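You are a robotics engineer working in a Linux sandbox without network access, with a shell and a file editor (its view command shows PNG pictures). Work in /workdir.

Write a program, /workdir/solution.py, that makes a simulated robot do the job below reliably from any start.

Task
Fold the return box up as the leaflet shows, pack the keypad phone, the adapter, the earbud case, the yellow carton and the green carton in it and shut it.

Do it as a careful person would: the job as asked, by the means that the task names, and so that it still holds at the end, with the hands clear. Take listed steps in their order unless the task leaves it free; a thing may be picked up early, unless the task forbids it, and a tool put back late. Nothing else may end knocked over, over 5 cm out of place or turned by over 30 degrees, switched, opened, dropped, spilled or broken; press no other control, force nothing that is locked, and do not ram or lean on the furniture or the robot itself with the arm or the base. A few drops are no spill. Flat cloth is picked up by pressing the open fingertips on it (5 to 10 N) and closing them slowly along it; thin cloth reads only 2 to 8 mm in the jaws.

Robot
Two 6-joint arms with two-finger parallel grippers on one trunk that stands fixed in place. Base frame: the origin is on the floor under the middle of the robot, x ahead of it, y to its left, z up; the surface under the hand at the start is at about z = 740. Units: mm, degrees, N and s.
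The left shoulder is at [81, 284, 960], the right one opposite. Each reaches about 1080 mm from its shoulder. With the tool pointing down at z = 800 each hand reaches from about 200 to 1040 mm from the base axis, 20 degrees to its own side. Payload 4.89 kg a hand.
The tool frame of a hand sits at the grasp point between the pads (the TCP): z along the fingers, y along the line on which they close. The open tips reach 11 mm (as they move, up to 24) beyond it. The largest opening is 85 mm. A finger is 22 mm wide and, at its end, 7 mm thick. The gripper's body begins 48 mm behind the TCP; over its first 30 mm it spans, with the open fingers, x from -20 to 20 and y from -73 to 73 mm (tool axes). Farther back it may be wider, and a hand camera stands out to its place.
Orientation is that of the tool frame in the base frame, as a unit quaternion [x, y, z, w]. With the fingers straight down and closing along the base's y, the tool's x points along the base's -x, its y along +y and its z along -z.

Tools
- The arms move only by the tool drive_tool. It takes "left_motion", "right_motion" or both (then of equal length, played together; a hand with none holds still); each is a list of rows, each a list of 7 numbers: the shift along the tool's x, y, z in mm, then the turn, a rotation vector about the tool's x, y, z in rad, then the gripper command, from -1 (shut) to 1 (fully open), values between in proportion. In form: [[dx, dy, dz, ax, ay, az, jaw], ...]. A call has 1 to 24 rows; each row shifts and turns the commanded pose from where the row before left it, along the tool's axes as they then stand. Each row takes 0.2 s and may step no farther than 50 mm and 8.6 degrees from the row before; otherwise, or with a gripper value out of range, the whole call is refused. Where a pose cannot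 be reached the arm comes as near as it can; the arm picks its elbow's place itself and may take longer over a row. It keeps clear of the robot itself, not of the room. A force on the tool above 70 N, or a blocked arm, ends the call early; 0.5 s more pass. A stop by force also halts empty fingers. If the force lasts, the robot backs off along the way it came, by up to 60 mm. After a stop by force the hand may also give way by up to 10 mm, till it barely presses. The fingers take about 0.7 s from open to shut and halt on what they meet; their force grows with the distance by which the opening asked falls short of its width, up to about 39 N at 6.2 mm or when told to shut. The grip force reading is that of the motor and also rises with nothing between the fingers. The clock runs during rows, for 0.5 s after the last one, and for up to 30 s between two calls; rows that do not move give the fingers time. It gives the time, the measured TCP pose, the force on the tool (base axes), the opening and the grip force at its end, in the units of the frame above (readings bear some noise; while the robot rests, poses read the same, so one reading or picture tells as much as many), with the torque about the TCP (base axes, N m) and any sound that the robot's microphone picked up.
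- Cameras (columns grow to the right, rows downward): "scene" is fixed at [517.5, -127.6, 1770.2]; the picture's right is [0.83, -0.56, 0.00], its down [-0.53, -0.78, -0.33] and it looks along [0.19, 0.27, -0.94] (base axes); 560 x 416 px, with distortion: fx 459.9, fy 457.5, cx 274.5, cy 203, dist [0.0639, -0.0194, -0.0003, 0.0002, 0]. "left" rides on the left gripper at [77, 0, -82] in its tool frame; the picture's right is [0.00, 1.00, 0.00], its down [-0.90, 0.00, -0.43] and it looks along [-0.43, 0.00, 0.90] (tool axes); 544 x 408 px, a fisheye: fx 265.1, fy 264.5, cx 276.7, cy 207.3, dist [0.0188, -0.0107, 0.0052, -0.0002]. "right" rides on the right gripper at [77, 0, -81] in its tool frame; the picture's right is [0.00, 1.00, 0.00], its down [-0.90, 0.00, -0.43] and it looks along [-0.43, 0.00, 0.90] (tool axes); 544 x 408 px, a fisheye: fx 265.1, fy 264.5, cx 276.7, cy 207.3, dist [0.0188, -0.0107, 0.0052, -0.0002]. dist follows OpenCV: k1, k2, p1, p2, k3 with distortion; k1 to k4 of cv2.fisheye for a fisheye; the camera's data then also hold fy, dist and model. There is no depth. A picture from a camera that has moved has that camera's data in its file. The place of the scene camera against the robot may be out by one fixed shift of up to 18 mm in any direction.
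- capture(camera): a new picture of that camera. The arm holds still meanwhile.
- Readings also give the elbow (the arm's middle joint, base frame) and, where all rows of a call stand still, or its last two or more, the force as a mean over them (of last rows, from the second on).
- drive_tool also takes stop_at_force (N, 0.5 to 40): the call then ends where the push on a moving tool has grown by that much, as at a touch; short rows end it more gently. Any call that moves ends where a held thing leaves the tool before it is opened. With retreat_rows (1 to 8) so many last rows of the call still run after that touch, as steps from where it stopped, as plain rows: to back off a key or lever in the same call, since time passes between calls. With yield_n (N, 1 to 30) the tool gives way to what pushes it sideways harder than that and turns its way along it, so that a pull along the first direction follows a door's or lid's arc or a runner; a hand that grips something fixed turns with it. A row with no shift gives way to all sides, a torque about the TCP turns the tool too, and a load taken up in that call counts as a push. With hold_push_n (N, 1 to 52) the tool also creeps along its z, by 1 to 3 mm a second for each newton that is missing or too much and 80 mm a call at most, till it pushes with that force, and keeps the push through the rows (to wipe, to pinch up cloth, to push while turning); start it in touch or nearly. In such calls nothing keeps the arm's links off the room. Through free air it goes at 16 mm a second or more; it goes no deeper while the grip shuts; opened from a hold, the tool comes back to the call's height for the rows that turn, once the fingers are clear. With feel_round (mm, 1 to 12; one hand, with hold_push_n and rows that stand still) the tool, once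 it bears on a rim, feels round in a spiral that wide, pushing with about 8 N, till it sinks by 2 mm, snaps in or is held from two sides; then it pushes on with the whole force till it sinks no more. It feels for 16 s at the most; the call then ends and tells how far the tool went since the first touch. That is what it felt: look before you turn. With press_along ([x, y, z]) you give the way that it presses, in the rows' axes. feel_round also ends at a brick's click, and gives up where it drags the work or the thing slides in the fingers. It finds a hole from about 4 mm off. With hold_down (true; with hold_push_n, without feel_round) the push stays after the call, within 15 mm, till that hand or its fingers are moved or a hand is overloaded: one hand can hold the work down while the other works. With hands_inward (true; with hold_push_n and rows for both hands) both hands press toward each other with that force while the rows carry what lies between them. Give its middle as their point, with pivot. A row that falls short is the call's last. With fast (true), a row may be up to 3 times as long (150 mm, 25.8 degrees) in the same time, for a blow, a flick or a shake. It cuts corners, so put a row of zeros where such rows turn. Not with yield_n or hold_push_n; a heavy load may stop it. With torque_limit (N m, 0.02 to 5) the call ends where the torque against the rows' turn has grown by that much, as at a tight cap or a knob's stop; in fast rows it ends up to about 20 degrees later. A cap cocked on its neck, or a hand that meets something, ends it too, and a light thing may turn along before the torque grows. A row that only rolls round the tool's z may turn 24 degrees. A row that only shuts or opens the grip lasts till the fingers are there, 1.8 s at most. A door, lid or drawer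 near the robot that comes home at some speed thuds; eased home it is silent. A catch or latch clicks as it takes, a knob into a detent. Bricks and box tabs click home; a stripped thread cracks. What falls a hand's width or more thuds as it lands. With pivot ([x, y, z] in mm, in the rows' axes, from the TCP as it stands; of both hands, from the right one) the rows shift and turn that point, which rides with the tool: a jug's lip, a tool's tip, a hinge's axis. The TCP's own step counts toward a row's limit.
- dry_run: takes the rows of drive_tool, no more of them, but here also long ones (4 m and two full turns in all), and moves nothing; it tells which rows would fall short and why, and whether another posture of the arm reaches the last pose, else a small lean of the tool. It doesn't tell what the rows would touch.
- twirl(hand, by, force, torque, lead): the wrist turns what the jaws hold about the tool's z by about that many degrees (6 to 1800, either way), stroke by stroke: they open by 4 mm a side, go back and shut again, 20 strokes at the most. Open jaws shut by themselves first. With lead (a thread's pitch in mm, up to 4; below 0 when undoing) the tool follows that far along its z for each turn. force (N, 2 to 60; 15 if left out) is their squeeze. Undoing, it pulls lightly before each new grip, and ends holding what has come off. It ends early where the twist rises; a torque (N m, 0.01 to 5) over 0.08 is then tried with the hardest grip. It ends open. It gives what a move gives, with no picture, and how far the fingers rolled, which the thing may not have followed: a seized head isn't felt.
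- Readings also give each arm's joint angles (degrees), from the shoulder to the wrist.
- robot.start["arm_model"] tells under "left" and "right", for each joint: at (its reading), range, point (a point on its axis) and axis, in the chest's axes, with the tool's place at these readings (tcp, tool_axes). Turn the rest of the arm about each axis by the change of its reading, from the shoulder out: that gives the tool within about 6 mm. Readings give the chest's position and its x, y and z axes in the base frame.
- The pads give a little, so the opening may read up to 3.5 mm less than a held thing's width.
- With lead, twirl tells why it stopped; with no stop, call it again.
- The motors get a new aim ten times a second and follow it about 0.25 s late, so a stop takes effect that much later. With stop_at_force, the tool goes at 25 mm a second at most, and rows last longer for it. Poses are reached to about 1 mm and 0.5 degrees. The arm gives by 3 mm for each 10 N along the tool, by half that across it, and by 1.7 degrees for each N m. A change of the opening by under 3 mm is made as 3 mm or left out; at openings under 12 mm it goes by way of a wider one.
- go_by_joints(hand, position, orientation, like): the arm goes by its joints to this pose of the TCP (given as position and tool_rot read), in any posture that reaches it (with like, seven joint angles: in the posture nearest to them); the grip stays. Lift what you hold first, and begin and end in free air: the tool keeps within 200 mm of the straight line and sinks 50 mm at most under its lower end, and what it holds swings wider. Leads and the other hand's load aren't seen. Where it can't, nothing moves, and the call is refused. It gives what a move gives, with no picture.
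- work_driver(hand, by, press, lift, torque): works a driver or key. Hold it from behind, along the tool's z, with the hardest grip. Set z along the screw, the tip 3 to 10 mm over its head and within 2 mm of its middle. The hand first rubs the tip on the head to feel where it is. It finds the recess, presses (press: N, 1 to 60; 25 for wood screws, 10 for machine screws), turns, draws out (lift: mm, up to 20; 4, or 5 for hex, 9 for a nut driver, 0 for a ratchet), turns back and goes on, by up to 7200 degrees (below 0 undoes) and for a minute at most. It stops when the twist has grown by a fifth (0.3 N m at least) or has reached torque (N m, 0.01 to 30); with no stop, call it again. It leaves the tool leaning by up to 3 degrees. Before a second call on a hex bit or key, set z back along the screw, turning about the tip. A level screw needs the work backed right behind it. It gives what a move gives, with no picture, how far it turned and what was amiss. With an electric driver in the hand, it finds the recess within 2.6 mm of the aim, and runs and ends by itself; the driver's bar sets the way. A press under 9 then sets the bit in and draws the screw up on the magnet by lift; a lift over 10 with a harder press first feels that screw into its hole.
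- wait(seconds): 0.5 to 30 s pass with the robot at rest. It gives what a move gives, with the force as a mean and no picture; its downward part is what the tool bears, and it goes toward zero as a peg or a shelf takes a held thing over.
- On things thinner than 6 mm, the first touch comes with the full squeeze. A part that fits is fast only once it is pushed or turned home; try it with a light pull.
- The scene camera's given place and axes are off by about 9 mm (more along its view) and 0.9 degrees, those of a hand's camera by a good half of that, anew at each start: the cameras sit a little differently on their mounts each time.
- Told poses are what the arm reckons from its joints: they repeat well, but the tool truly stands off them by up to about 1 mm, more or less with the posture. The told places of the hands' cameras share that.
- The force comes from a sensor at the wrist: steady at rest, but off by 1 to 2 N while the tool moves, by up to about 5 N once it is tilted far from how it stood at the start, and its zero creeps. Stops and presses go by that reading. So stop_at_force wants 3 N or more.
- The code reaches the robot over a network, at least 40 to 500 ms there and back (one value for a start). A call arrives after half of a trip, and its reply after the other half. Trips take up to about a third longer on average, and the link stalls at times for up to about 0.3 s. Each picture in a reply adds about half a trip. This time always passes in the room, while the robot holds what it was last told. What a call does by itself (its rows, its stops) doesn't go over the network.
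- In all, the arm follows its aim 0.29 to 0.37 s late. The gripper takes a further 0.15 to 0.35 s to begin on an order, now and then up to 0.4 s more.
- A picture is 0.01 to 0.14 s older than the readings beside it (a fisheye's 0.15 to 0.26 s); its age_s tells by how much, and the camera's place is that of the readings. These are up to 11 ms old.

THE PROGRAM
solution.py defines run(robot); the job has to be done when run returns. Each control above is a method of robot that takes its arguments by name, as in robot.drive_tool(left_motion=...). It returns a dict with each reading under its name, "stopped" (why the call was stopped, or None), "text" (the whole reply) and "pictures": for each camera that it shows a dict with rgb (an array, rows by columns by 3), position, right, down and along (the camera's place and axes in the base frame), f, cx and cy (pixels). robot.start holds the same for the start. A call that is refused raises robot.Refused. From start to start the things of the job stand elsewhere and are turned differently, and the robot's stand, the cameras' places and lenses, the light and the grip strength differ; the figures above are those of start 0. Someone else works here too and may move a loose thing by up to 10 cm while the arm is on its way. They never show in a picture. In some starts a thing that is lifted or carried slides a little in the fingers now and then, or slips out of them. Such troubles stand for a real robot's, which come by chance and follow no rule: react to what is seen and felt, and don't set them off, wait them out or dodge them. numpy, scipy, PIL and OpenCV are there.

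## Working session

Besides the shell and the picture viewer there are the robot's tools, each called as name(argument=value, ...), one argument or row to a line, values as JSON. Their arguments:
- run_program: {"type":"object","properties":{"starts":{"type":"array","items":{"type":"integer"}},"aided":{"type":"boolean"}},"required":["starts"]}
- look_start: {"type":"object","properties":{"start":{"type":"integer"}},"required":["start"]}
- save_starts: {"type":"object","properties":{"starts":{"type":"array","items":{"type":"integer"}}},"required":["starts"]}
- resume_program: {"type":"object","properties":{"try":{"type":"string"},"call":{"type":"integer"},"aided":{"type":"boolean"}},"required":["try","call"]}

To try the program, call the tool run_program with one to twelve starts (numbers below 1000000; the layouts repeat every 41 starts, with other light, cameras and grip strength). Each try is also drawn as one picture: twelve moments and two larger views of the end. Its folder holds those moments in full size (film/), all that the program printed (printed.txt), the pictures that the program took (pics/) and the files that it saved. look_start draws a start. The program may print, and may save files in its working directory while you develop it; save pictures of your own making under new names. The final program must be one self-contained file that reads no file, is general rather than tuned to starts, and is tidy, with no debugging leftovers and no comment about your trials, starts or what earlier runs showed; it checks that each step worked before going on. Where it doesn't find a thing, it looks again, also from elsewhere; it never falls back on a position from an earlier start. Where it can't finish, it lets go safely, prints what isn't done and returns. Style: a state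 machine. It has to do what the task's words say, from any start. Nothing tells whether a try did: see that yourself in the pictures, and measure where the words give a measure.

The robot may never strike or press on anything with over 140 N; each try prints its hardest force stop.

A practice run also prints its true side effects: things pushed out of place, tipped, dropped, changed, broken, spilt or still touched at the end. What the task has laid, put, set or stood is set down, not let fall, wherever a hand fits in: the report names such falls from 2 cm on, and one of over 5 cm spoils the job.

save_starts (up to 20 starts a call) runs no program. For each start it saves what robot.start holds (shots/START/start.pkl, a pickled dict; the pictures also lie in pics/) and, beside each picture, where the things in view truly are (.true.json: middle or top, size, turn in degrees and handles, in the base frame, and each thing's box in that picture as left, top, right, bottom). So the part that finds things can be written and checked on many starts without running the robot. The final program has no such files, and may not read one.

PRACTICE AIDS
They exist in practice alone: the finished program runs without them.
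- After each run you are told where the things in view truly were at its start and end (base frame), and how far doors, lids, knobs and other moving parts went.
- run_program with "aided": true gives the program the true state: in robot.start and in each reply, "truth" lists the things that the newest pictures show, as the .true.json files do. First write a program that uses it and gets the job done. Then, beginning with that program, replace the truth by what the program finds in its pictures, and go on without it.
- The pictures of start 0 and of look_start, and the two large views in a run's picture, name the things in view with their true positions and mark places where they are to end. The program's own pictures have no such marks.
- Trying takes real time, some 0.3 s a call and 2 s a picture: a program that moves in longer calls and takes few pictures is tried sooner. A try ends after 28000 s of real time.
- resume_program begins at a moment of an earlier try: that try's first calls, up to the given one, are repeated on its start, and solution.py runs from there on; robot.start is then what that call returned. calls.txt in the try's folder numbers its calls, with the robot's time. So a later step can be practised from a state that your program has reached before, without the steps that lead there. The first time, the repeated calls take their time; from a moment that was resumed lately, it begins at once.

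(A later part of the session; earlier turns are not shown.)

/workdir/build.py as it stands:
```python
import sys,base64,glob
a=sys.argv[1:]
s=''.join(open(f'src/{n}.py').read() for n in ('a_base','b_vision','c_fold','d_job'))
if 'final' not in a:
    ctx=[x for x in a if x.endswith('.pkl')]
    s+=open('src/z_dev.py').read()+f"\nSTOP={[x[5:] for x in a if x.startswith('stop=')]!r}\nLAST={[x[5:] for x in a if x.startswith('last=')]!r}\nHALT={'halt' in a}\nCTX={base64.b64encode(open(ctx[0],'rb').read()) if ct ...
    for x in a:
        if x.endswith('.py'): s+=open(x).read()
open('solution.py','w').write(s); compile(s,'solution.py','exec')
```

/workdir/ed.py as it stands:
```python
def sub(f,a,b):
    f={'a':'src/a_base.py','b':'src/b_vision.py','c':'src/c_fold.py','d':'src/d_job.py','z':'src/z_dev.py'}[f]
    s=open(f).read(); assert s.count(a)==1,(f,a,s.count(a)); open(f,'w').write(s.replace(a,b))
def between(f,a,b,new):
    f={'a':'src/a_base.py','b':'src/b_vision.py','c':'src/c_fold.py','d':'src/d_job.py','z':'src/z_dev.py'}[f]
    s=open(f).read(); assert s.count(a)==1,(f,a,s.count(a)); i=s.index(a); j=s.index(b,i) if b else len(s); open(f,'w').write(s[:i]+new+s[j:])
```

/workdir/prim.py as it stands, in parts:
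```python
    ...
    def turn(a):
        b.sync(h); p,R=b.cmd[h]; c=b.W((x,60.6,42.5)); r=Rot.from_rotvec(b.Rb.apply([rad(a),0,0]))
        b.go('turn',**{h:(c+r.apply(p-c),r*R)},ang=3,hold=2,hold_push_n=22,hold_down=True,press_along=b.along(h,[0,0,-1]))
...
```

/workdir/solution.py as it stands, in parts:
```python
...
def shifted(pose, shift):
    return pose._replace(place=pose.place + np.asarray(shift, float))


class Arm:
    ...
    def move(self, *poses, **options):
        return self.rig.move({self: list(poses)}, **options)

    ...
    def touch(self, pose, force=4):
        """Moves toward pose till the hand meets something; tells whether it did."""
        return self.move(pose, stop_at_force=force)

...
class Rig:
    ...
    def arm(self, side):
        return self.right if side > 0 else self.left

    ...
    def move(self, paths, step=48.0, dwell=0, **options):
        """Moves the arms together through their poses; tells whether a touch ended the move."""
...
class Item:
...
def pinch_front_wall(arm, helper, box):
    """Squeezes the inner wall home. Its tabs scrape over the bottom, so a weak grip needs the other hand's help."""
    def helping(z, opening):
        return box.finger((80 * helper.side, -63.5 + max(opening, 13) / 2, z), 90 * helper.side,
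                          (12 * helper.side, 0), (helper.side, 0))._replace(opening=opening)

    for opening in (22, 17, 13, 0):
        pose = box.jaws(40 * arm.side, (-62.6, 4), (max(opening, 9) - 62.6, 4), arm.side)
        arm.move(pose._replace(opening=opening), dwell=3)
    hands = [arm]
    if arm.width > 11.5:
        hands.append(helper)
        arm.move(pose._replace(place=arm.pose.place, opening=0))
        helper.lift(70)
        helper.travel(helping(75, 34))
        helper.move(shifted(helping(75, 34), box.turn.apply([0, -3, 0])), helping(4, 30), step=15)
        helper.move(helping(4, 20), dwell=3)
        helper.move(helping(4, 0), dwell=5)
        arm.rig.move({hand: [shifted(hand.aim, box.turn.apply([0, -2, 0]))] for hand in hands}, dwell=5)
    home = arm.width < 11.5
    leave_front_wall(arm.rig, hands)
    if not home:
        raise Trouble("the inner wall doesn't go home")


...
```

```bash
cd /workdir && python - <<'E'
from ed import *
sub('c','''    if arm.width > 11.5:
        hands.append(helper)''','''    if 11.5 < arm.width < 25:
        hands.append(helper)''')
sub('c','''        helper.move(shifted(helping(75, 34), box.turn.apply([0, -3, 0])), helping(4, 30), step=15)
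        helper.move(helping(4, 20), dwell=3)
        helper.move(helping(4, 0), dwell=5)
        arm.rig.move({hand: [shifted(hand.aim, box.turn.apply([0, -2, 0]))] for hand in hands}, dwell=5)
''','''        helper.move(shifted(helping(75, 34), box.turn.apply([0, -3, 0])))
        if not helper.touch(helping(4, 30), 20):
            helper.move(helping(4, 20), dwell=3)
            helper.move(helping(4, 0), dwell=5)
            arm.rig.move({hand: [shifted(hand.aim, box.turn.apply([0, -2, 0]))] for hand in hands}, dwell=5)
''')
E
diff -r src_080 src; python build.py final; md5sum solution.py; awk 'length>120' solution.py | wc -l; python -m pyflakes solution.py
```

```text
diff -r src_080/c_fold.py src/c_fold.py
122c122
<     """Presses the side wall far over, since it springs back by nearly half."""
---
>     """Presses the side wall far over and for long: it springs back by nearly half, and has to stand upright."""
124,125c124,125
<     arm.hold_down(22)
<     arm.rig.wait(3)
---
>     arm.hold_down(26)
>     arm.rig.wait(10)
187a188,193
> def leave_front_wall(rig, hands):
>     """Opens wide before rising, so that a wall that springs back can't cling between the fingers."""
>     rig.move({hand: [hand.pose._replace(opening=70)] for hand in hands}, dwell=3)
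>     rig.move({hand: [shifted(hand.aim, UP * 70)] for hand in hands})
> 
> 
209a216
>             leave_front_wall(arm.rig, [arm])
224c231
<     if arm.width > 11.5:
---
>     if 11.5 < arm.width < 25:
229,232c236,240
<         helper.move(shifted(helping(75, 34), box.turn.apply([0, -3, 0])), helping(4, 30), step=15)
<         helper.move(helping(4, 20), dwell=3)
<         helper.move(helping(4, 0), dwell=5)
<         arm.rig.move({hand: [shifted(hand.aim, box.turn.apply([0, -2, 0]))] for hand in hands}, dwell=5)
---
>         helper.move(shifted(helping(75, 34), box.turn.apply([0, -3, 0])))
>         if not helper.touch(helping(4, 30), 20):
>             helper.move(helping(4, 20), dwell=3)
>             helper.move(helping(4, 0), dwell=5)
>             arm.rig.move({hand: [shifted(hand.aim, box.turn.apply([0, -2, 0]))] for hand in hands}, dwell=5)
234,235c242
<     arm.rig.move({hand: [hand.pose._replace(opening=30)] for hand in hands}, dwell=2)
<     arm.rig.move({hand: [shifted(hand.aim, UP * 65)] for hand in hands})
---
>     leave_front_wall(arm.rig, hands)
ed63d164e52cb5bfb7ca3917e804beca  solution.py
0
python3.13: No module named pyflakes
```

run_program(
  starts=[410,412,417,423,428,430,434,439,445,447,1203,5678],
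)

```text
start 410: the program ran to its end; ended at 716 s after 410 calls; force stops 0; side effects: none; picture: runs/097_start410/film.png
truly, at the start (base frame, mm): return box middle [745.0, 21.0, 741.0], turned -62.0 degrees; keypad phone middle [725.0, -237.0, 748.0], turned -172.0 degrees; return box inside top [747.0, 22.0, 743.0], turned -62.0 degrees; adapter middle [917.0, 323.0, 749.0], turned 62.0 degrees; earbud case middle [616.0, 369.0, 749.0], turned 32.0 degrees; yellow carton middle [919.0, -208.0, 749.0], turned -59.0 degrees; green carton middle [785.0, 379.0, 748.0], turned 162.0 degrees; return box left back ear middle [748.0, 184.0, 741.0], turned to 0.0 degrees (shut 90.0, open 0.0); return box left lid wing middle [823.0, 213.0, 741.0], turned to 0.0 degrees (shut 90.0, open 0.0); return box left side middle [677.0, 146.0, 741.0], turned to 0.0 degrees (shut 90.0, open 0.0); return box inner wall middle [632.0, -40.0, 741.0], turned to -0.0 degrees (shut 90.0, open 0.0); return box right front ear middle [740.0, -143.0, 741.0], turned to 0.0 degrees (shut 90.0, open 0.0); return box wall top middle [653.0, -29.0, 741.0], turned to -0.0 degrees (shut 90.0, open 0.0); return box left front ear middle [605.0, 106.0, 741.0], turned to 0.0 degrees (shut 90.0, open 0.0); return box front wall middle [674.0, -18.0, 741.0], turned to -0.0 degrees (shut 90.0, open 0.0); return box back wall middle [817.0, 60.0, 741.0], turned to -0.0 degrees (shut 90.0, open 0.0)
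truly, at the end (base frame, mm): return box middle [653.0, 3.0, 741.0], turned -89.0 degrees; keypad phone middle [682.0, -42.0, 751.0], turned -180.0 degrees; return box inside top [655.0, 3.0, 743.0], turned -89.0 degrees; adapter middle [631.0, 1.0, 752.0], turned 0.0 degrees; earbud case middle [633.0, -69.0, 752.0], turned 91.0 degrees; yellow carton middle [683.0, 58.0, 752.0], turned 0.0 degrees; green carton middle [632.0, 69.0, 751.0], turned -179.0 degrees; return box left side middle [652.0, 124.0, 762.0], turned to 90.9 degrees (shut 90.0, open 0.0); return box left lid wing middle [656.0, 118.0, 768.0], turned to 98.3 degrees (shut 90.0, open 0.0); return box right side middle [654.0, -118.0, 762.0], turned to 90.8 degrees (shut 90.0, open 0.0); return box right lid wing middle [659.0, -112.0, 768.0], turned to 98.4 degrees (shut 90.0, open 0.0); return box left back ear middle [709.0, 101.0, 761.0], turned to 89.3 degrees (shut 90.0, open 0.0); return box right back ear middle [712.0, -94.0, 762.0], turned to 89.3 degrees (shut 90.0, open 0.0); return box wall top middle [596.0, 2.0, 783.0], turned to 81.6 degrees (shut 90.0, open 0.0); return box lid flap middle [604.0, 2.0, 767.0], turned to 86.5 degrees (shut 90.0, open 0.0); return box inner wall middle [599.0, 2.0, 763.0], turned to 97.3 degrees (shut 90.0, open 0.0)
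truly, parts that move: return box left back ear turns from 90 (shut) to 0 (open) degrees: 0 at the start, -78.9 to 157.6 on the way, 89.3 at the end; return box left lid wing turns from 90 (shut) to 0 (open) degrees: 0 at the start, 0 to 172 on the way, 98.3 at the end; return box left side turns from 90 (shut) to 0 (open) degrees: 0 at the start, 0 to 160.9 on the way, 90.9 at the end; return box inner wall turns from 90 (shut) to 0 (open) degrees: -0 at the start, -0 to 108.6 on the way, 97.3 at the end; return box right front ear turns from 90 (shut) to 0 (open) degrees: 0 at the start, -78.9 to 154.6 on the way, 89.5 at the end; return box wall top turns from 90 (shut) to 0 (open) degrees: -0 at the start, -0.5 to 98.9 on the way, 81.6 at the end; return box left front ear turns from 90 (shut) to 0 (open) degrees: 0 at the start, -78.9 to 160.1 on the way, 89.5 at the end; return box front wall turns from 90 (shut) to 0 (open) degrees: -0 at the start, -0 to 92 on the way, 89.3 at the end
The box is folded, packed and shut.

start 412: the program ran to its end; ended at 711 s after 401 calls; force stops 0; side effects: none; picture: runs/097_start412/film.png
truly, at the start (base frame, mm): return box middle [736.0, -80.0, 741.0], turned -20.0 degrees; keypad phone middle [739.0, -345.0, 748.0], turned 64.0 degrees; return box inside top [736.0, -78.0, 743.0], turned -20.0 degrees; adapter middle [868.0, 232.0, 749.0], turned -111.0 degrees; earbud case middle [793.0, 313.0, 749.0], turned -61.0 degrees; yellow carton middle [628.0, -329.0, 749.0], turned 40.0 degrees; green carton middle [598.0, 134.0, 748.0], turned 171.0 degrees; return box left lid wing middle [666.0, 115.0, 741.0], turned to 0.0 degrees (shut 90.0, open 0.0); return box left back ear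 middle [630.0, 44.0, 741.0], turned to 0.0 degrees (shut 90.0, open 0.0); return box inner wall middle [692.0, -201.0, 741.0], turned to -0.0 degrees (shut 90.0, open 0.0); return box left side middle [602.0, -32.0, 741.0], turned to 0.0 degrees (shut 90.0, open 0.0); return box wall top middle [700.0, -179.0, 741.0], turned to -0.0 degrees (shut 90.0, open 0.0); return box right front ear middle [841.0, -206.0, 741.0], turned to 0.0 degrees (shut 90.0, open 0.0); return box front wall middle [708.0, -156.0, 741.0], turned to -0.0 degrees (shut 90.0, open 0.0); return box lid middle [789.0, 68.0, 741.0], turned to -0.0 degrees (shut 90.0, open 0.0); return box lid flap middle [813.0, 136.0, 741.0], turned to 0.0 degrees (shut 90.0, open 0.0)
truly, at the end (base frame, mm): return box middle [644.0, -1.0, 741.0], turned -90.0 degrees; keypad phone middle [671.0, -50.0, 751.0], turned 0.0 degrees; return box inside top [646.0, -1.0, 743.0], turned -90.0 degrees; adapter middle [623.0, -5.0, 752.0], turned 179.0 degrees; earbud case middle [621.0, -72.0, 752.0], turned -90.0 degrees; yellow carton middle [673.0, 54.0, 752.0], turned -1.0 degrees; green carton middle [623.0, 66.0, 751.0], turned 180.0 degrees; return box right side middle [643.0, -122.0, 762.0], turned to 90.9 degrees (shut 90.0, open 0.0); return box left side middle [645.0, 121.0, 762.0], turned to 90.6 degrees (shut 90.0, open 0.0); return box right lid wing middle [648.0, -115.0, 768.0], turned to 98.6 degrees (shut 90.0, open 0.0); return box left lid wing middle [650.0, 114.0, 768.0], turned to 98.6 degrees (shut 90.0, open 0.0); return box right back ear middle [701.0, -99.0, 761.0], turned to 89.4 degrees (shut 90.0, open 0.0); return box left back ear middle [702.0, 97.0, 762.0], turned to 89.3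 degrees (shut 90.0, open 0.0); return box wall top middle [587.0, 0.0, 783.0], turned to 83.0 degrees (shut 90.0, open 0.0); return box lid flap middle [595.0, 0.0, 767.0], turned to 86.6 degrees (shut 90.0, open 0.0); return box lid middle [651.0, -1.0, 783.0], turned to 92.7 degrees (shut 90.0, open 0.0)
truly, parts that move: return box left lid wing turns from 90 (shut) to 0 (open) degrees: 0 at the start, 0 to 172 on the way, 98.6 at the end; return box left back ear turns from 90 (shut) to 0 (open) degrees: 0 at the start, -78.9 to 156.9 on the way, 89.3 at the end; return box inner wall turns from 90 (shut) to 0 (open) degrees: -0 at the start, -0 to 109.1 on the way, 95.9 at the end; return box left side turns from 90 (shut) to 0 (open) degrees: 0 at the start, 0 to 161.1 on the way, 90.6 at the end; return box wall top turns from 90 (shut) to 0 (open) degrees: -0 at the start, -0 to 99 on the way, 83 at the end; return box right front ear turns from 90 (shut) to 0 (open) degrees: 0 at the start, -78.9 to 156.9 on the way, 89.5 at the end; return box front wall turns from 90 (shut) to 0 (open) degrees: -0 at the start, -0 to 92 on the way, 89.3 at the end; return box lid turns from 90 (shut) to 0 (open) degrees: -0 at the start, -0.2 to 92.7 on the way, 92.7 at the end
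The box is folded, packed and shut.

start 417: the program ran to its end; ended at 824 s after 440 calls; force stops 0; side effects: none; picture: runs/097_start417/film.png
truly, at the start (base frame, mm): return box middle [773.0, -42.0, 741.0], turned -74.0 degrees; keypad phone middle [733.0, -299.0, 748.0], turned 73.0 degrees; return box inside top [775.0, -41.0, 743.0], turned -74.0 degrees; adapter middle [961.0, 221.0, 749.0], turned 138.0 degrees; earbud case middle [799.0, 191.0, 749.0], turned -176.0 degrees; yellow carton middle [884.0, -337.0, 749.0], turned 141.0 degrees; green carton middle [689.0, 193.0, 748.0], turned 3.0 degrees; return box right front ear middle [732.0, -201.0, 741.0], turned to 0.0 degrees (shut 90.0, open 0.0); return box left side middle [734.0, 95.0, 741.0], turned to 0.0 degrees (shut 90.0, open 0.0); return box left front ear middle [654.0, 72.0, 741.0], turned to 0.0 degrees (shut 90.0, open 0.0); return box left back ear middle [812.0, 117.0, 741.0], turned to 0.0 degrees (shut 90.0, open 0.0); return box inner wall middle [650.0, -77.0, 741.0], turned to -0.0 degrees (shut 90.0, open 0.0); return box wall top middle [672.0, -71.0, 741.0], turned to -0.0 degrees (shut 90.0, open 0.0); return box front wall middle [695.0, -64.0, 741.0], turned to -0.0 degrees (shut 90.0, open 0.0); return box left lid wing middle [891.0, 129.0, 741.0], turned to 0.0 degrees (shut 90.0, open 0.0); return box right side middle [812.0, -179.0, 741.0], turned to 0.0 degrees (shut 90.0, open 0.0)
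truly, at the end (base frame, mm): return box middle [704.0, -1.0, 741.0], turned -90.0 degrees; keypad phone middle [731.0, -50.0, 751.0], turned -1.0 degrees; return box inside top [706.0, -1.0, 743.0], turned -90.0 degrees; adapter middle [683.0, -5.0, 752.0], turned 180.0 degrees; earbud case middle [681.0, -73.0, 752.0], turned -91.0 degrees; yellow carton middle [734.0, 50.0, 752.0], turned 179.0 degrees; green carton middle [684.0, 65.0, 751.0], turned -1.0 degrees; return box right side middle [703.0, -122.0, 762.0], turned to 91.0 degrees (shut 90.0, open 0.0); return box left side middle [705.0, 120.0, 762.0], turned to 90.9 degrees (shut 90.0, open 0.0); return box right lid wing middle [708.0, -115.0, 768.0], turned to 99.1 degrees (shut 90.0, open 0.0); return box left lid wing middle [710.0, 114.0, 768.0], turned to 99.1 degrees (shut 90.0, open 0.0); return box right back ear middle [761.0, -99.0, 761.0], turned to 89.4 degrees (shut 90.0, open 0.0); return box left back ear middle [762.0, 97.0, 761.0], turned to 89.4 degrees (shut 90.0, open 0.0); return box wall top middle [646.0, 0.0, 783.0], turned to 83.0 degrees (shut 90.0, open 0.0); return box front wall middle [643.0, 0.0, 762.0], turned to 89.3 degrees (shut 90.0, open 0.0); return box lid flap middle [655.0, 0.0, 767.0], turned to 86.5 degrees (shut 90.0, open 0.0)
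truly, parts that move: return box right front ear turns from 90 (shut) to 0 (open) degrees: 0 at the start, -78.9 to 158 on the way, 89.5 at the end; return box left side turns from 90 (shut) to 0 (open) degrees: 0 at the start, 0 to 160.9 on the way, 90.9 at the end; return box left front ear turns from 90 (shut) to 0 (open) degrees: 0 at the start, -78.9 to 158 on the way, 89.5 at the end; return box left back ear turns from 90 (shut) to 0 (open) degrees: 0 at the start, -78.9 to 156 on the way, 89.4 at the end; return box inner wall turns from 90 (shut) to 0 (open) degrees: -0 at the start, -0 to 108.9 on the way, 95.9 at the end; return box wall top turns from 90 (shut) to 0 (open) degrees: -0 at the start, -0.5 to 98.9 on the way, 83 at the end; return box front wall turns from 90 (shut) to 0 (open) degrees: -0 at the start, -0 to 92 on the way, 89.3 at the end; return box left lid wing turns from 90 (shut) to 0 (open) degrees: 0 at the start, 0 to 172 on the way, 99.1 at the end
Trouble in packing the things: the green carton slipped out of the fingers
The box is folded, packed and shut.

start 423: the program ran to its end; ended at 1275 s after 707 calls; force stops 0; side effects: none; picture: runs/097_start423/film.png
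truly, at the start (base frame, mm): return box middle [639.0, -25.0, 741.0], turned 120.0 degrees; keypad phone middle [560.0, -276.0, 748.0], turned -67.0 degrees; return box inside top [637.0, -26.0, 743.0], turned 120.0 degrees; adapter middle [798.0, 176.0, 749.0], turned -131.0 degrees; earbud case middle [716.0, 250.0, 749.0], turned 1.0 degrees; yellow carton middle [726.0, -275.0, 749.0], turned -172.0 degrees; green carton middle [549.0, 192.0, 748.0], turned 76.0 degrees; return box right front ear middle [641.0, 139.0, 741.0], turned to 0.0 degrees (shut 90.0, open 0.0); return box left lid wing middle [565.0, -219.0, 741.0], turned to 0.0 degrees (shut 90.0, open 0.0); return box left back ear middle [638.0, -188.0, 741.0], turned to 0.0 degrees (shut 90.0, open 0.0); return box right side middle [568.0, 99.0, 741.0], turned to 0.0 degrees (shut 90.0, open 0.0); return box left side middle [709.0, -149.0, 741.0], turned to 0.0 degrees (shut 90.0, open 0.0); return box inner wall middle [750.0, 38.0, 741.0], turned to -0.0 degrees (shut 90.0, open 0.0); return box wall top middle [730.0, 27.0, 741.0], turned to -0.0 degrees (shut 90.0, open 0.0); return box front wall middle [709.0, 15.0, 741.0], turned to -0.0 degrees (shut 90.0, open 0.0); return box left front ear middle [781.0, -108.0, 741.0], turned to -0.0 degrees (shut 90.0, open 0.0)
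truly, at the end (base frame, mm): return box middle [628.0, 0.0, 741.0], turned -91.0 degrees; keypad phone middle [655.0, -50.0, 751.0], turned -1.0 degrees; return box inside top [630.0, 0.0, 743.0], turned -91.0 degrees; adapter middle [607.0, -3.0, 752.0], turned 179.0 degrees; earbud case middle [604.0, -71.0, 752.0], turned -88.0 degrees; yellow carton middle [659.0, 51.0, 752.0], turned 180.0 degrees; green carton middle [607.0, 66.0, 751.0], turned 0.0 degrees; return box right side middle [627.0, -121.0, 762.0], turned to 91.1 degrees (shut 90.0, open 0.0); return box left side middle [630.0, 121.0, 762.0], turned to 90.9 degrees (shut 90.0, open 0.0); return box right lid wing middle [632.0, -115.0, 768.0], turned to 98.7 degrees (shut 90.0, open 0.0); return box left lid wing middle [634.0, 115.0, 768.0], turned to 98.6 degrees (shut 90.0, open 0.0); return box right back ear middle [685.0, -98.0, 761.0], turned to 89.4 degrees (shut 90.0, open 0.0); return box left back ear middle [687.0, 97.0, 761.0], turned to 89.3 degrees (shut 90.0, open 0.0); return box wall top middle [571.0, 1.0, 783.0], turned to 83.6 degrees (shut 90.0, open 0.0); return box lid middle [635.0, 0.0, 783.0], turned to 92.7 degrees (shut 90.0, open 0.0); return box lid flap middle [579.0, 1.0, 767.0], turned to 86.6 degrees (shut 90.0, open 0.0)
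truly, parts that move: return box right front ear turns from 90 (shut) to 0 (open) degrees: 0 at the start, -78.9 to 157.6 on the way, 89.5 at the end; return box left lid wing turns from 90 (shut) to 0 (open) degrees: 0 at the start, 0 to 172 on the way, 98.6 at the end; return box left back ear turns from 90 (shut) to 0 (open) degrees: 0 at the start, -78.9 to 157.5 on the way, 89.3 at the end; return box right side turns from 90 (shut) to 0 (open) degrees: 0 at the start, 0 to 161 on the way, 91.1 at the end; return box left side turns from 90 (shut) to 0 (open) degrees: 0 at the start, 0 to 160.9 on the way, 90.9 at the end; return box inner wall turns from 90 (shut) to 0 (open) degrees: -0 at the start, -0 to 108.8 on the way, 95.3 at the end; return box wall top turns from 90 (shut) to 0 (open) degrees: -0 at the start, -0 to 99 on the way, 83.6 at the end; return box front wall turns from 90 (shut) to 0 (open) degrees: -0 at the start, -0 to 91.8 on the way, 89.3 at the end
Trouble in packing the things: the adapter slipped out of the fingers
Trouble in packing the things: the earbud case slipped out of the fingers
Trouble in packing the things: the yellow carton slipped out of the fingers
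The box is folded, packed and shut.

start 428: the program ran to its end; ended at 720 s after 400 calls; force stops 0; side effects: none; picture: runs/097_start428/film.png
truly, at the start (base frame, mm): return box middle [673.0, -69.0, 741.0], turned -88.0 degrees; keypad phone middle [614.0, -418.0, 748.0], turned -58.0 degrees; return box inside top [675.0, -69.0, 743.0], turned -88.0 degrees; adapter middle [773.0, 284.0, 749.0], turned -43.0 degrees; earbud case middle [602.0, 280.0, 749.0], turned 141.0 degrees; yellow carton middle [870.0, -286.0, 749.0], turned 102.0 degrees; green carton middle [762.0, 149.0, 748.0], turned -16.0 degrees; return box right front ear middle [595.0, -214.0, 741.0], turned to 0.0 degrees (shut 90.0, open 0.0); return box right side middle [677.0, -211.0, 741.0], turned to 0.0 degrees (shut 90.0, open 0.0); return box right back ear middle [758.0, -208.0, 741.0], turned to 0.0 degrees (shut 90.0, open 0.0); return box left front ear middle [586.0, 70.0, 741.0], turned to 0.0 degrees (shut 90.0, open 0.0); return box left side middle [669.0, 73.0, 741.0], turned to 0.0 degrees (shut 90.0, open 0.0); return box right lid wing middle [837.0, -196.0, 741.0], turned to 0.0 degrees (shut 90.0, open 0.0); return box front wall middle [592.0, -72.0, 741.0], turned to -0.0 degrees (shut 90.0, open 0.0); return box wall top middle [568.0, -72.0, 741.0], turned to -0.0 degrees (shut 90.0, open 0.0); return box inner wall middle [545.0, -73.0, 741.0], turned to -0.0 degrees (shut 90.0, open 0.0)
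truly, at the end (base frame, mm): return box middle [629.0, 1.0, 741.0], turned -91.0 degrees; keypad phone middle [655.0, -49.0, 751.0], turned -1.0 degrees; return box inside top [630.0, 1.0, 743.0], turned -91.0 degrees; adapter middle [607.0, -2.0, 752.0], turned -1.0 degrees; earbud case middle [607.0, -70.0, 752.0], turned 89.0 degrees; yellow carton middle [658.0, 54.0, 752.0], turned 179.0 degrees; green carton middle [610.0, 67.0, 751.0], turned -1.0 degrees; return box left side middle [630.0, 122.0, 762.0], turned to 90.9 degrees (shut 90.0, open 0.0); return box right side middle [627.0, -120.0, 762.0], turned to 90.8 degrees (shut 90.0, open 0.0); return box left lid wing middle [635.0, 116.0, 768.0], turned to 98.5 degrees (shut 90.0, open 0.0); return box right lid wing middle [632.0, -114.0, 768.0], turned to 98.6 degrees (shut 90.0, open 0.0); return box right back ear middle [685.0, -98.0, 762.0], turned to 89.3 degrees (shut 90.0, open 0.0); return box left back ear middle [687.0, 98.0, 761.0], turned to 89.4 degrees (shut 90.0, open 0.0); return box wall top middle [571.0, 2.0, 783.0], turned to 82.4 degrees (shut 90.0, open 0.0); return box lid middle [636.0, 1.0, 783.0], turned to 92.6 degrees (shut 90.0, open 0.0); return box lid flap middle [579.0, 2.0, 767.0], turned to 86.6 degrees (shut 90.0, open 0.0)
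truly, parts that move: return box right front ear turns from 90 (shut) to 0 (open) degrees: 0 at the start, -78.9 to 156.7 on the way, 89.5 at the end; return box right side turns from 90 (shut) to 0 (open) degrees: 0 at the start, 0 to 161 on the way, 90.8 at the end; return box right back ear turns from 90 (shut) to 0 (open) degrees: 0 at the start, -78.9 to 156.8 on the way, 89.3 at the end; return box left front ear turns from 90 (shut) to 0 (open) degrees: 0 at the start, -78.9 to 159.8 on the way, 89.5 at the end; return box left side turns from 90 (shut) to 0 (open) degrees: 0 at the start, 0 to 160.8 on the way, 90.9 at the end; return box right lid wing turns from 90 (shut) to 0 (open) degrees: 0 at the start, 0 to 172 on the way, 98.6 at the end; return box front wall turns from 90 (shut) to 0 (open) degrees: -0 at the start, -0 to 92 on the way, 89.3 at the end; return box wall top turns from 90 (shut) to 0 (open) degrees: -0 at the start, -0.1 to 98.9 on the way, 82.4 at the end
The box is folded, packed and shut.

start 430: the program ran to its end; ended at 730 s after 400 calls; force stops 0; side effects: none; picture: runs/097_start430/film.png
truly, at the start (base frame, mm): return box middle [781.0, 5.0, 741.0], turned -101.0 degrees; keypad phone middle [895.0, -391.0, 748.0], turned 143.0 degrees; return box inside top [783.0, 5.0, 743.0], turned -101.0 degrees; adapter middle [836.0, 337.0, 749.0], turned 28.0 degrees; earbud case middle [683.0, 224.0, 749.0], turned -31.0 degrees; yellow carton middle [797.0, -224.0, 749.0], turned -100.0 degrees; green carton middle [805.0, 241.0, 748.0], turned 74.0 degrees; return box right front ear middle [672.0, -117.0, 741.0], turned to 0.0 degrees (shut 90.0, open 0.0); return box left front ear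 middle [728.0, 161.0, 741.0], turned to 0.0 degrees (shut 90.0, open 0.0); return box inner wall middle [655.0, 31.0, 741.0], turned to -0.0 degrees (shut 90.0, open 0.0); return box wall top middle [678.0, 26.0, 741.0], turned to -0.0 degrees (shut 90.0, open 0.0); return box right side middle [753.0, -134.0, 741.0], turned to 0.0 degrees (shut 90.0, open 0.0); return box front wall middle [702.0, 22.0, 741.0], turned to -0.0 degrees (shut 90.0, open 0.0); return box left side middle [810.0, 145.0, 741.0], turned to 0.0 degrees (shut 90.0, open 0.0)
truly, at the end (base frame, mm): return box middle [732.0, -1.0, 741.0], turned -90.0 degrees; keypad phone middle [758.0, -50.0, 751.0], turned 179.0 degrees; return box inside top [734.0, -1.0, 743.0], turned -90.0 degrees; adapter middle [711.0, -6.0, 752.0], turned -1.0 degrees; earbud case middle [708.0, -72.0, 752.0], turned -90.0 degrees; yellow carton middle [761.0, 55.0, 752.0], turned 179.0 degrees; green carton middle [713.0, 65.0, 751.0], turned 0.0 degrees; return box right side middle [731.0, -122.0, 762.0], turned to 91.0 degrees (shut 90.0, open 0.0); return box left side middle [733.0, 120.0, 762.0], turned to 90.9 degrees (shut 90.0, open 0.0); return box right lid wing middle [736.0, -115.0, 768.0], turned to 99.1 degrees (shut 90.0, open 0.0); return box left lid wing middle [738.0, 114.0, 768.0], turned to 99.2 degrees (shut 90.0, open 0.0); return box right back ear middle [789.0, -99.0, 761.0], turned to 89.4 degrees (shut 90.0, open 0.0); return box left back ear middle [790.0, 97.0, 761.0], turned to 89.4 degrees (shut 90.0, open 0.0); return box wall top middle [675.0, 0.0, 783.0], turned to 83.0 degrees (shut 90.0, open 0.0)
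truly, parts that move: return box right front ear turns from 90 (shut) to 0 (open) degrees: 0 at the start, -78.9 to 157.2 on the way, 89.5 at the end; return box left front ear turns from 90 (shut) to 0 (open) degrees: 0 at the start, -78.9 to 155.1 on the way, 89.5 at the end; return box inner wall turns from 90 (shut) to 0 (open) degrees: -0 at the start, -0 to 108.9 on the way, 96 at the end; return box wall top turns from 90 (shut) to 0 (open) degrees: -0 at the start, -0.4 to 98.8 on the way, 83 at the end; return box right side turns from 90 (shut) to 0 (open) degrees: 0 at the start, 0 to 160.8 on the way, 91 at the end; return box front wall turns from 90 (shut) to 0 (open) degrees: -0 at the start, -0.1 to 91.9 on the way, 89.3 at the end; return box left side turns from 90 (shut) to 0 (open) degrees: 0 at the start, 0 to 161 on the way, 90.9 at the end; return box right back ear turns from 90 (shut) to 0 (open) degrees: 0 at the start, -78.9 to 159.4 on the way, 89.4 at the end
The box is folded, packed and shut.

start 434: the program ran to its end; ended at 870 s after 426 calls; force stops 0; side effects: none; picture: runs/097_start434/film.png
truly, at the start (base frame, mm): return box middle [735.0, -86.0, 741.0], turned -92.0 degrees; keypad phone middle [679.0, -348.0, 748.0], turned -15.0 degrees; return box inside top [736.0, -86.0, 743.0], turned -92.0 degrees; adapter middle [861.0, 275.0, 749.0], turned 108.0 degrees; earbud case middle [818.0, 170.0, 749.0], turned 11.0 degrees; yellow carton middle [923.0, -312.0, 749.0], turned 141.0 degrees; green carton middle [740.0, 172.0, 748.0], turned 116.0 degrees; return box right front ear middle [646.0, -224.0, 741.0], turned to 0.0 degrees (shut 90.0, open 0.0); return box right side middle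 [728.0, -228.0, 741.0], turned to 0.0 degrees (shut 90.0, open 0.0); return box left front ear middle [658.0, 59.0, 741.0], turned to 0.0 degrees (shut 90.0, open 0.0); return box inner wall middle [606.0, -81.0, 741.0], turned to -0.0 degrees (shut 90.0, open 0.0); return box wall top middle [630.0, -82.0, 741.0], turned to -0.0 degrees (shut 90.0, open 0.0); return box front wall middle [653.0, -83.0, 741.0], turned to -0.0 degrees (shut 90.0, open 0.0); return box right back ear middle [809.0, -231.0, 741.0], turned to 0.0 degrees (shut 90.0, open 0.0); return box left side middle [741.0, 56.0, 741.0], turned to 0.0 degrees (shut 90.0, open 0.0); return box right lid wing middle [888.0, -225.0, 741.0], turned to 0.0 degrees (shut 90.0, open 0.0)
truly, at the end (base frame, mm): return box middle [704.0, 1.0, 741.0], turned -91.0 degrees; keypad phone middle [729.0, -48.0, 751.0], turned -1.0 degrees; return box inside top [706.0, 1.0, 743.0], turned -91.0 degrees; adapter middle [681.0, -3.0, 752.0], turned 179.0 degrees; earbud case middle [680.0, -70.0, 752.0], turned 90.0 degrees; yellow carton middle [733.0, 54.0, 752.0], turned 179.0 degrees; green carton middle [683.0, 68.0, 751.0], turned 179.0 degrees; return box right side middle [702.0, -120.0, 762.0], turned to 91.1 degrees (shut 90.0, open 0.0); return box left side middle [706.0, 122.0, 762.0], turned to 90.8 degrees (shut 90.0, open 0.0); return box right lid wing middle [707.0, -114.0, 768.0], turned to 98.8 degrees (shut 90.0, open 0.0); return box left lid wing middle [710.0, 116.0, 768.0], turned to 98.8 degrees (shut 90.0, open 0.0); return box right back ear middle [760.0, -98.0, 761.0], turned to 89.4 degrees (shut 90.0, open 0.0); return box left back ear middle [763.0, 98.0, 762.0], turned to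 89.3 degrees (shut 90.0, open 0.0); return box wall top middle [646.0, 2.0, 783.0], turned to 81.6 degrees (shut 90.0, open 0.0); return box front wall middle [643.0, 2.0, 762.0], turned to 89.3 degrees (shut 90.0, open 0.0); return box lid flap middle [655.0, 2.0, 767.0], turned to 86.5 degrees (shut 90.0, open 0.0)
truly, parts that move: return box right front ear turns from 90 (shut) to 0 (open) degrees: 0 at the start, -78.9 to 156.5 on the way, 89.5 at the end; return box right side turns from 90 (shut) to 0 (open) degrees: 0 at the start, 0 to 161 on the way, 91.1 at the end; return box left front ear turns from 90 (shut) to 0 (open) degrees: 0 at the start, -78.9 to 156.3 on the way, 89.5 at the end; return box inner wall turns from 90 (shut) to 0 (open) degrees: -0 at the start, -0 to 108.8 on the way, 97.3 at the end; return box wall top turns from 90 (shut) to 0 (open) degrees: -0 at the start, -0 to 99 on the way, 81.6 at the end; return box front wall turns from 90 (shut) to 0 (open) degrees: -0 at the start, -0 to 91.8 on the way, 89.3 at the end; return box right back ear turns from 90 (shut) to 0 (open) degrees: 0 at the start, -78.9 to 158.3 on the way, 89.4 at the end; return box left side turns from 90 (shut) to 0 (open) degrees: 0 at the start, 0 to 160.8 on the way, 90.8 at the end
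Trouble in clearing room for the blank: the earbud case isn't squarely in the fingers
The box is folded, packed and shut.

start 439: the program ran to its end; ended at 766 s after 417 calls; force stops 0; side effects: none; picture: runs/097_start439/film.png
truly, at the start (base frame, mm): return box middle [745.0, -2.0, 741.0], turned -76.0 degrees; keypad phone middle [701.0, -256.0, 748.0], turned -75.0 degrees; return box inside top [747.0, -1.0, 743.0], turned -76.0 degrees; adapter middle [810.0, 357.0, 749.0], turned -115.0 degrees; earbud case middle [684.0, 352.0, 749.0], turned 144.0 degrees; yellow carton middle [826.0, -258.0, 749.0], turned 150.0 degrees; green carton middle [764.0, 253.0, 748.0], turned -171.0 degrees; return box right front ear middle [698.0, -159.0, 741.0], turned to 0.0 degrees (shut 90.0, open 0.0); return box inner wall middle [620.0, -32.0, 741.0], turned to -0.0 degrees (shut 90.0, open 0.0); return box wall top middle [643.0, -27.0, 741.0], turned to -0.0 degrees (shut 90.0, open 0.0); return box front wall middle [666.0, -21.0, 741.0], turned to -0.0 degrees (shut 90.0, open 0.0); return box right side middle [779.0, -140.0, 741.0], turned to 0.0 degrees (shut 90.0, open 0.0); return box left side middle [711.0, 137.0, 741.0], turned to 0.0 degrees (shut 90.0, open 0.0); return box left back ear middle [790.0, 155.0, 741.0], turned to 0.0 degrees (shut 90.0, open 0.0); return box left front ear middle [631.0, 117.0, 741.0], turned to 0.0 degrees (shut 90.0, open 0.0); return box left lid wing middle [869.0, 164.0, 741.0], turned to 0.0 degrees (shut 90.0, open 0.0)
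truly, at the end (base frame, mm): return box middle [704.0, 3.0, 741.0], turned -89.0 degrees; keypad phone middle [731.0, -47.0, 751.0], turned 1.0 degrees; return box inside top [705.0, 3.0, 743.0], turned -89.0 degrees; adapter middle [683.0, -1.0, 752.0], turned -179.0 degrees; earbud case middle [683.0, -70.0, 752.0], turned 91.0 degrees; yellow carton middle [733.0, 54.0, 752.0], turned -179.0 degrees; green carton middle [681.0, 69.0, 751.0], turned -179.0 degrees; return box left side middle [702.0, 124.0, 762.0], turned to 90.8 degrees (shut 90.0, open 0.0); return box left lid wing middle [706.0, 117.0, 768.0], turned to 98.4 degrees (shut 90.0, open 0.0); return box right side middle [705.0, -119.0, 762.0], turned to 91.0 degrees (shut 90.0, open 0.0); return box right lid wing middle [710.0, -112.0, 768.0], turned to 98.4 degrees (shut 90.0, open 0.0); return box left back ear middle [760.0, 101.0, 762.0], turned to 89.3 degrees (shut 90.0, open 0.0); return box right back ear middle [763.0, -94.0, 761.0], turned to 89.4 degrees (shut 90.0, open 0.0); return box wall top middle [646.0, 2.0, 783.0], turned to 82.0 degrees (shut 90.0, open 0.0); return box lid flap middle [654.0, 2.0, 767.0], turned to 86.6 degrees (shut 90.0, open 0.0); return box front wall middle [643.0, 2.0, 762.0], turned to 89.3 degrees (shut 90.0, open 0.0)
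truly, parts that move: return box right front ear turns from 90 (shut) to 0 (open) degrees: 0 at the start, -78.9 to 156.6 on the way, 89.5 at the end; return box inner wall turns from 90 (shut) to 0 (open) degrees: -0 at the start, -0 to 108.3 on the way, 96.9 at the end; return box wall top turns from 90 (shut) to 0 (open) degrees: -0 at the start, -0 to 98.9 on the way, 82 at the end; return box front wall turns from 90 (shut) to 0 (open) degrees: -0 at the start, -0 to 92.1 on the way, 89.3 at the end; return box right side turns from 90 (shut) to 0 (open) degrees: 0 at the start, 0 to 161.1 on the way, 91 at the end; return box left side turns from 90 (shut) to 0 (open) degrees: 0 at the start, 0 to 160.9 on the way, 90.8 at the end; return box left back ear turns from 90 (shut) to 0 (open) degrees: 0 at the start, -78.9 to 157.8 on the way, 89.3 at the end; return box left front ear turns from 90 (shut) to 0 (open) degrees: 0 at the start, -78.9 to 158.5 on the way, 89.5 at the end
Trouble in packing the things: the keypad phone slipped out of the fingers
The box is folded, packed and shut.

start 445: the program ran to its end; ended at 759 s after 411 calls; force stops 0; side effects: none; picture: runs/097_start445/film.png
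truly, at the start (base frame, mm): return box middle [663.0, 103.0, 741.0], turned -76.0 degrees; keypad phone middle [635.0, -146.0, 748.0], turned 155.0 degrees; return box inside top [665.0, 104.0, 743.0], turned -76.0 degrees; adapter middle [676.0, 460.0, 749.0], turned -62.0 degrees; earbud case middle [575.0, 442.0, 749.0], turned 100.0 degrees; yellow carton middle [761.0, -184.0, 749.0], turned -147.0 degrees; green carton middle [841.0, 393.0, 748.0], turned 130.0 degrees; return box right front ear middle [616.0, -54.0, 741.0], turned to 0.0 degrees (shut 90.0, open 0.0); return box right side middle [697.0, -35.0, 741.0], turned to 0.0 degrees (shut 90.0, open 0.0); return box left side middle [629.0, 241.0, 741.0], turned to 0.0 degrees (shut 90.0, open 0.0); return box left back ear middle [707.0, 260.0, 741.0], turned to 0.0 degrees (shut 90.0, open 0.0); return box right back ear middle [775.0, -15.0, 741.0], turned to 0.0 degrees (shut 90.0, open 0.0); return box front wall middle [584.0, 84.0, 741.0], turned to -0.0 degrees (shut 90.0, open 0.0); return box wall top middle [561.0, 78.0, 741.0], turned to -0.0 degrees (shut 90.0, open 0.0); return box inner wall middle [538.0, 72.0, 741.0], turned to -0.0 degrees (shut 90.0, open 0.0); return box left front ear middle [548.0, 221.0, 741.0], turned to 0.0 degrees (shut 90.0, open 0.0)
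truly, at the end (base frame, mm): return box middle [627.0, 0.0, 741.0], turned -89.0 degrees; keypad phone middle [655.0, -51.0, 751.0], turned -179.0 degrees; return box inside top [629.0, 0.0, 743.0], turned -89.0 degrees; adapter middle [604.0, -6.0, 752.0], turned 1.0 degrees; earbud case middle [607.0, -73.0, 752.0], turned 93.0 degrees; yellow carton middle [655.0, 55.0, 752.0], turned -179.0 degrees; green carton middle [604.0, 64.0, 751.0], turned -179.0 degrees; return box left side middle [625.0, 121.0, 762.0], turned to 90.9 degrees (shut 90.0, open 0.0); return box right side middle [629.0, -121.0, 762.0], turned to 90.9 degrees (shut 90.0, open 0.0); return box left lid wing middle [630.0, 115.0, 768.0], turned to 98.7 degrees (shut 90.0, open 0.0); return box right lid wing middle [634.0, -115.0, 768.0], turned to 98.6 degrees (shut 90.0, open 0.0); return box left back ear middle [683.0, 99.0, 761.0], turned to 89.4 degrees (shut 90.0, open 0.0); return box right back ear middle [686.0, -97.0, 761.0], turned to 89.4 degrees (shut 90.0, open 0.0); token rest middle [767.0, -662.0, 749.0], turned -90.0 degrees; return box wall top middle [569.0, -1.0, 783.0], turned to 82.1 degrees (shut 90.0, open 0.0); return box lid middle [634.0, 0.0, 783.0], turned to 92.7 degrees (shut 90.0, open 0.0)
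truly, parts that move: return box right front ear turns from 90 (shut) to 0 (open) degrees: 0 at the start, -78.9 to 157.9 on the way, 89.5 at the end; return box right side turns from 90 (shut) to 0 (open) degrees: 0 at the start, 0 to 160.9 on the way, 90.9 at the end; return box left side turns from 90 (shut) to 0 (open) degrees: 0 at the start, 0 to 161 on the way, 90.9 at the end; return box left back ear turns from 90 (shut) to 0 (open) degrees: 0 at the start, -78.9 to 155.3 on the way, 89.4 at the end; return box right back ear turns from 90 (shut) to 0 (open) degrees: 0 at the start, -78.9 to 159 on the way, 89.4 at the end; return box front wall turns from 90 (shut) to 0 (open) degrees: -0 at the start, -0 to 91.2 on the way, 89.3 at the end; return box wall top turns from 90 (shut) to 0 (open) degrees: -0 at the start, -0.1 to 99 on the way, 82.1 at the end; return box inner wall turns from 90 (shut) to 0 (open) degrees: -0 at the start, -0 to 109.3 on the way, 96.8 at the end
The box is folded, packed and shut.

start 447: the program ran to its end; ended at 858 s after 400 calls; force stops 0; side effects: none; picture: runs/097_start447/film.png
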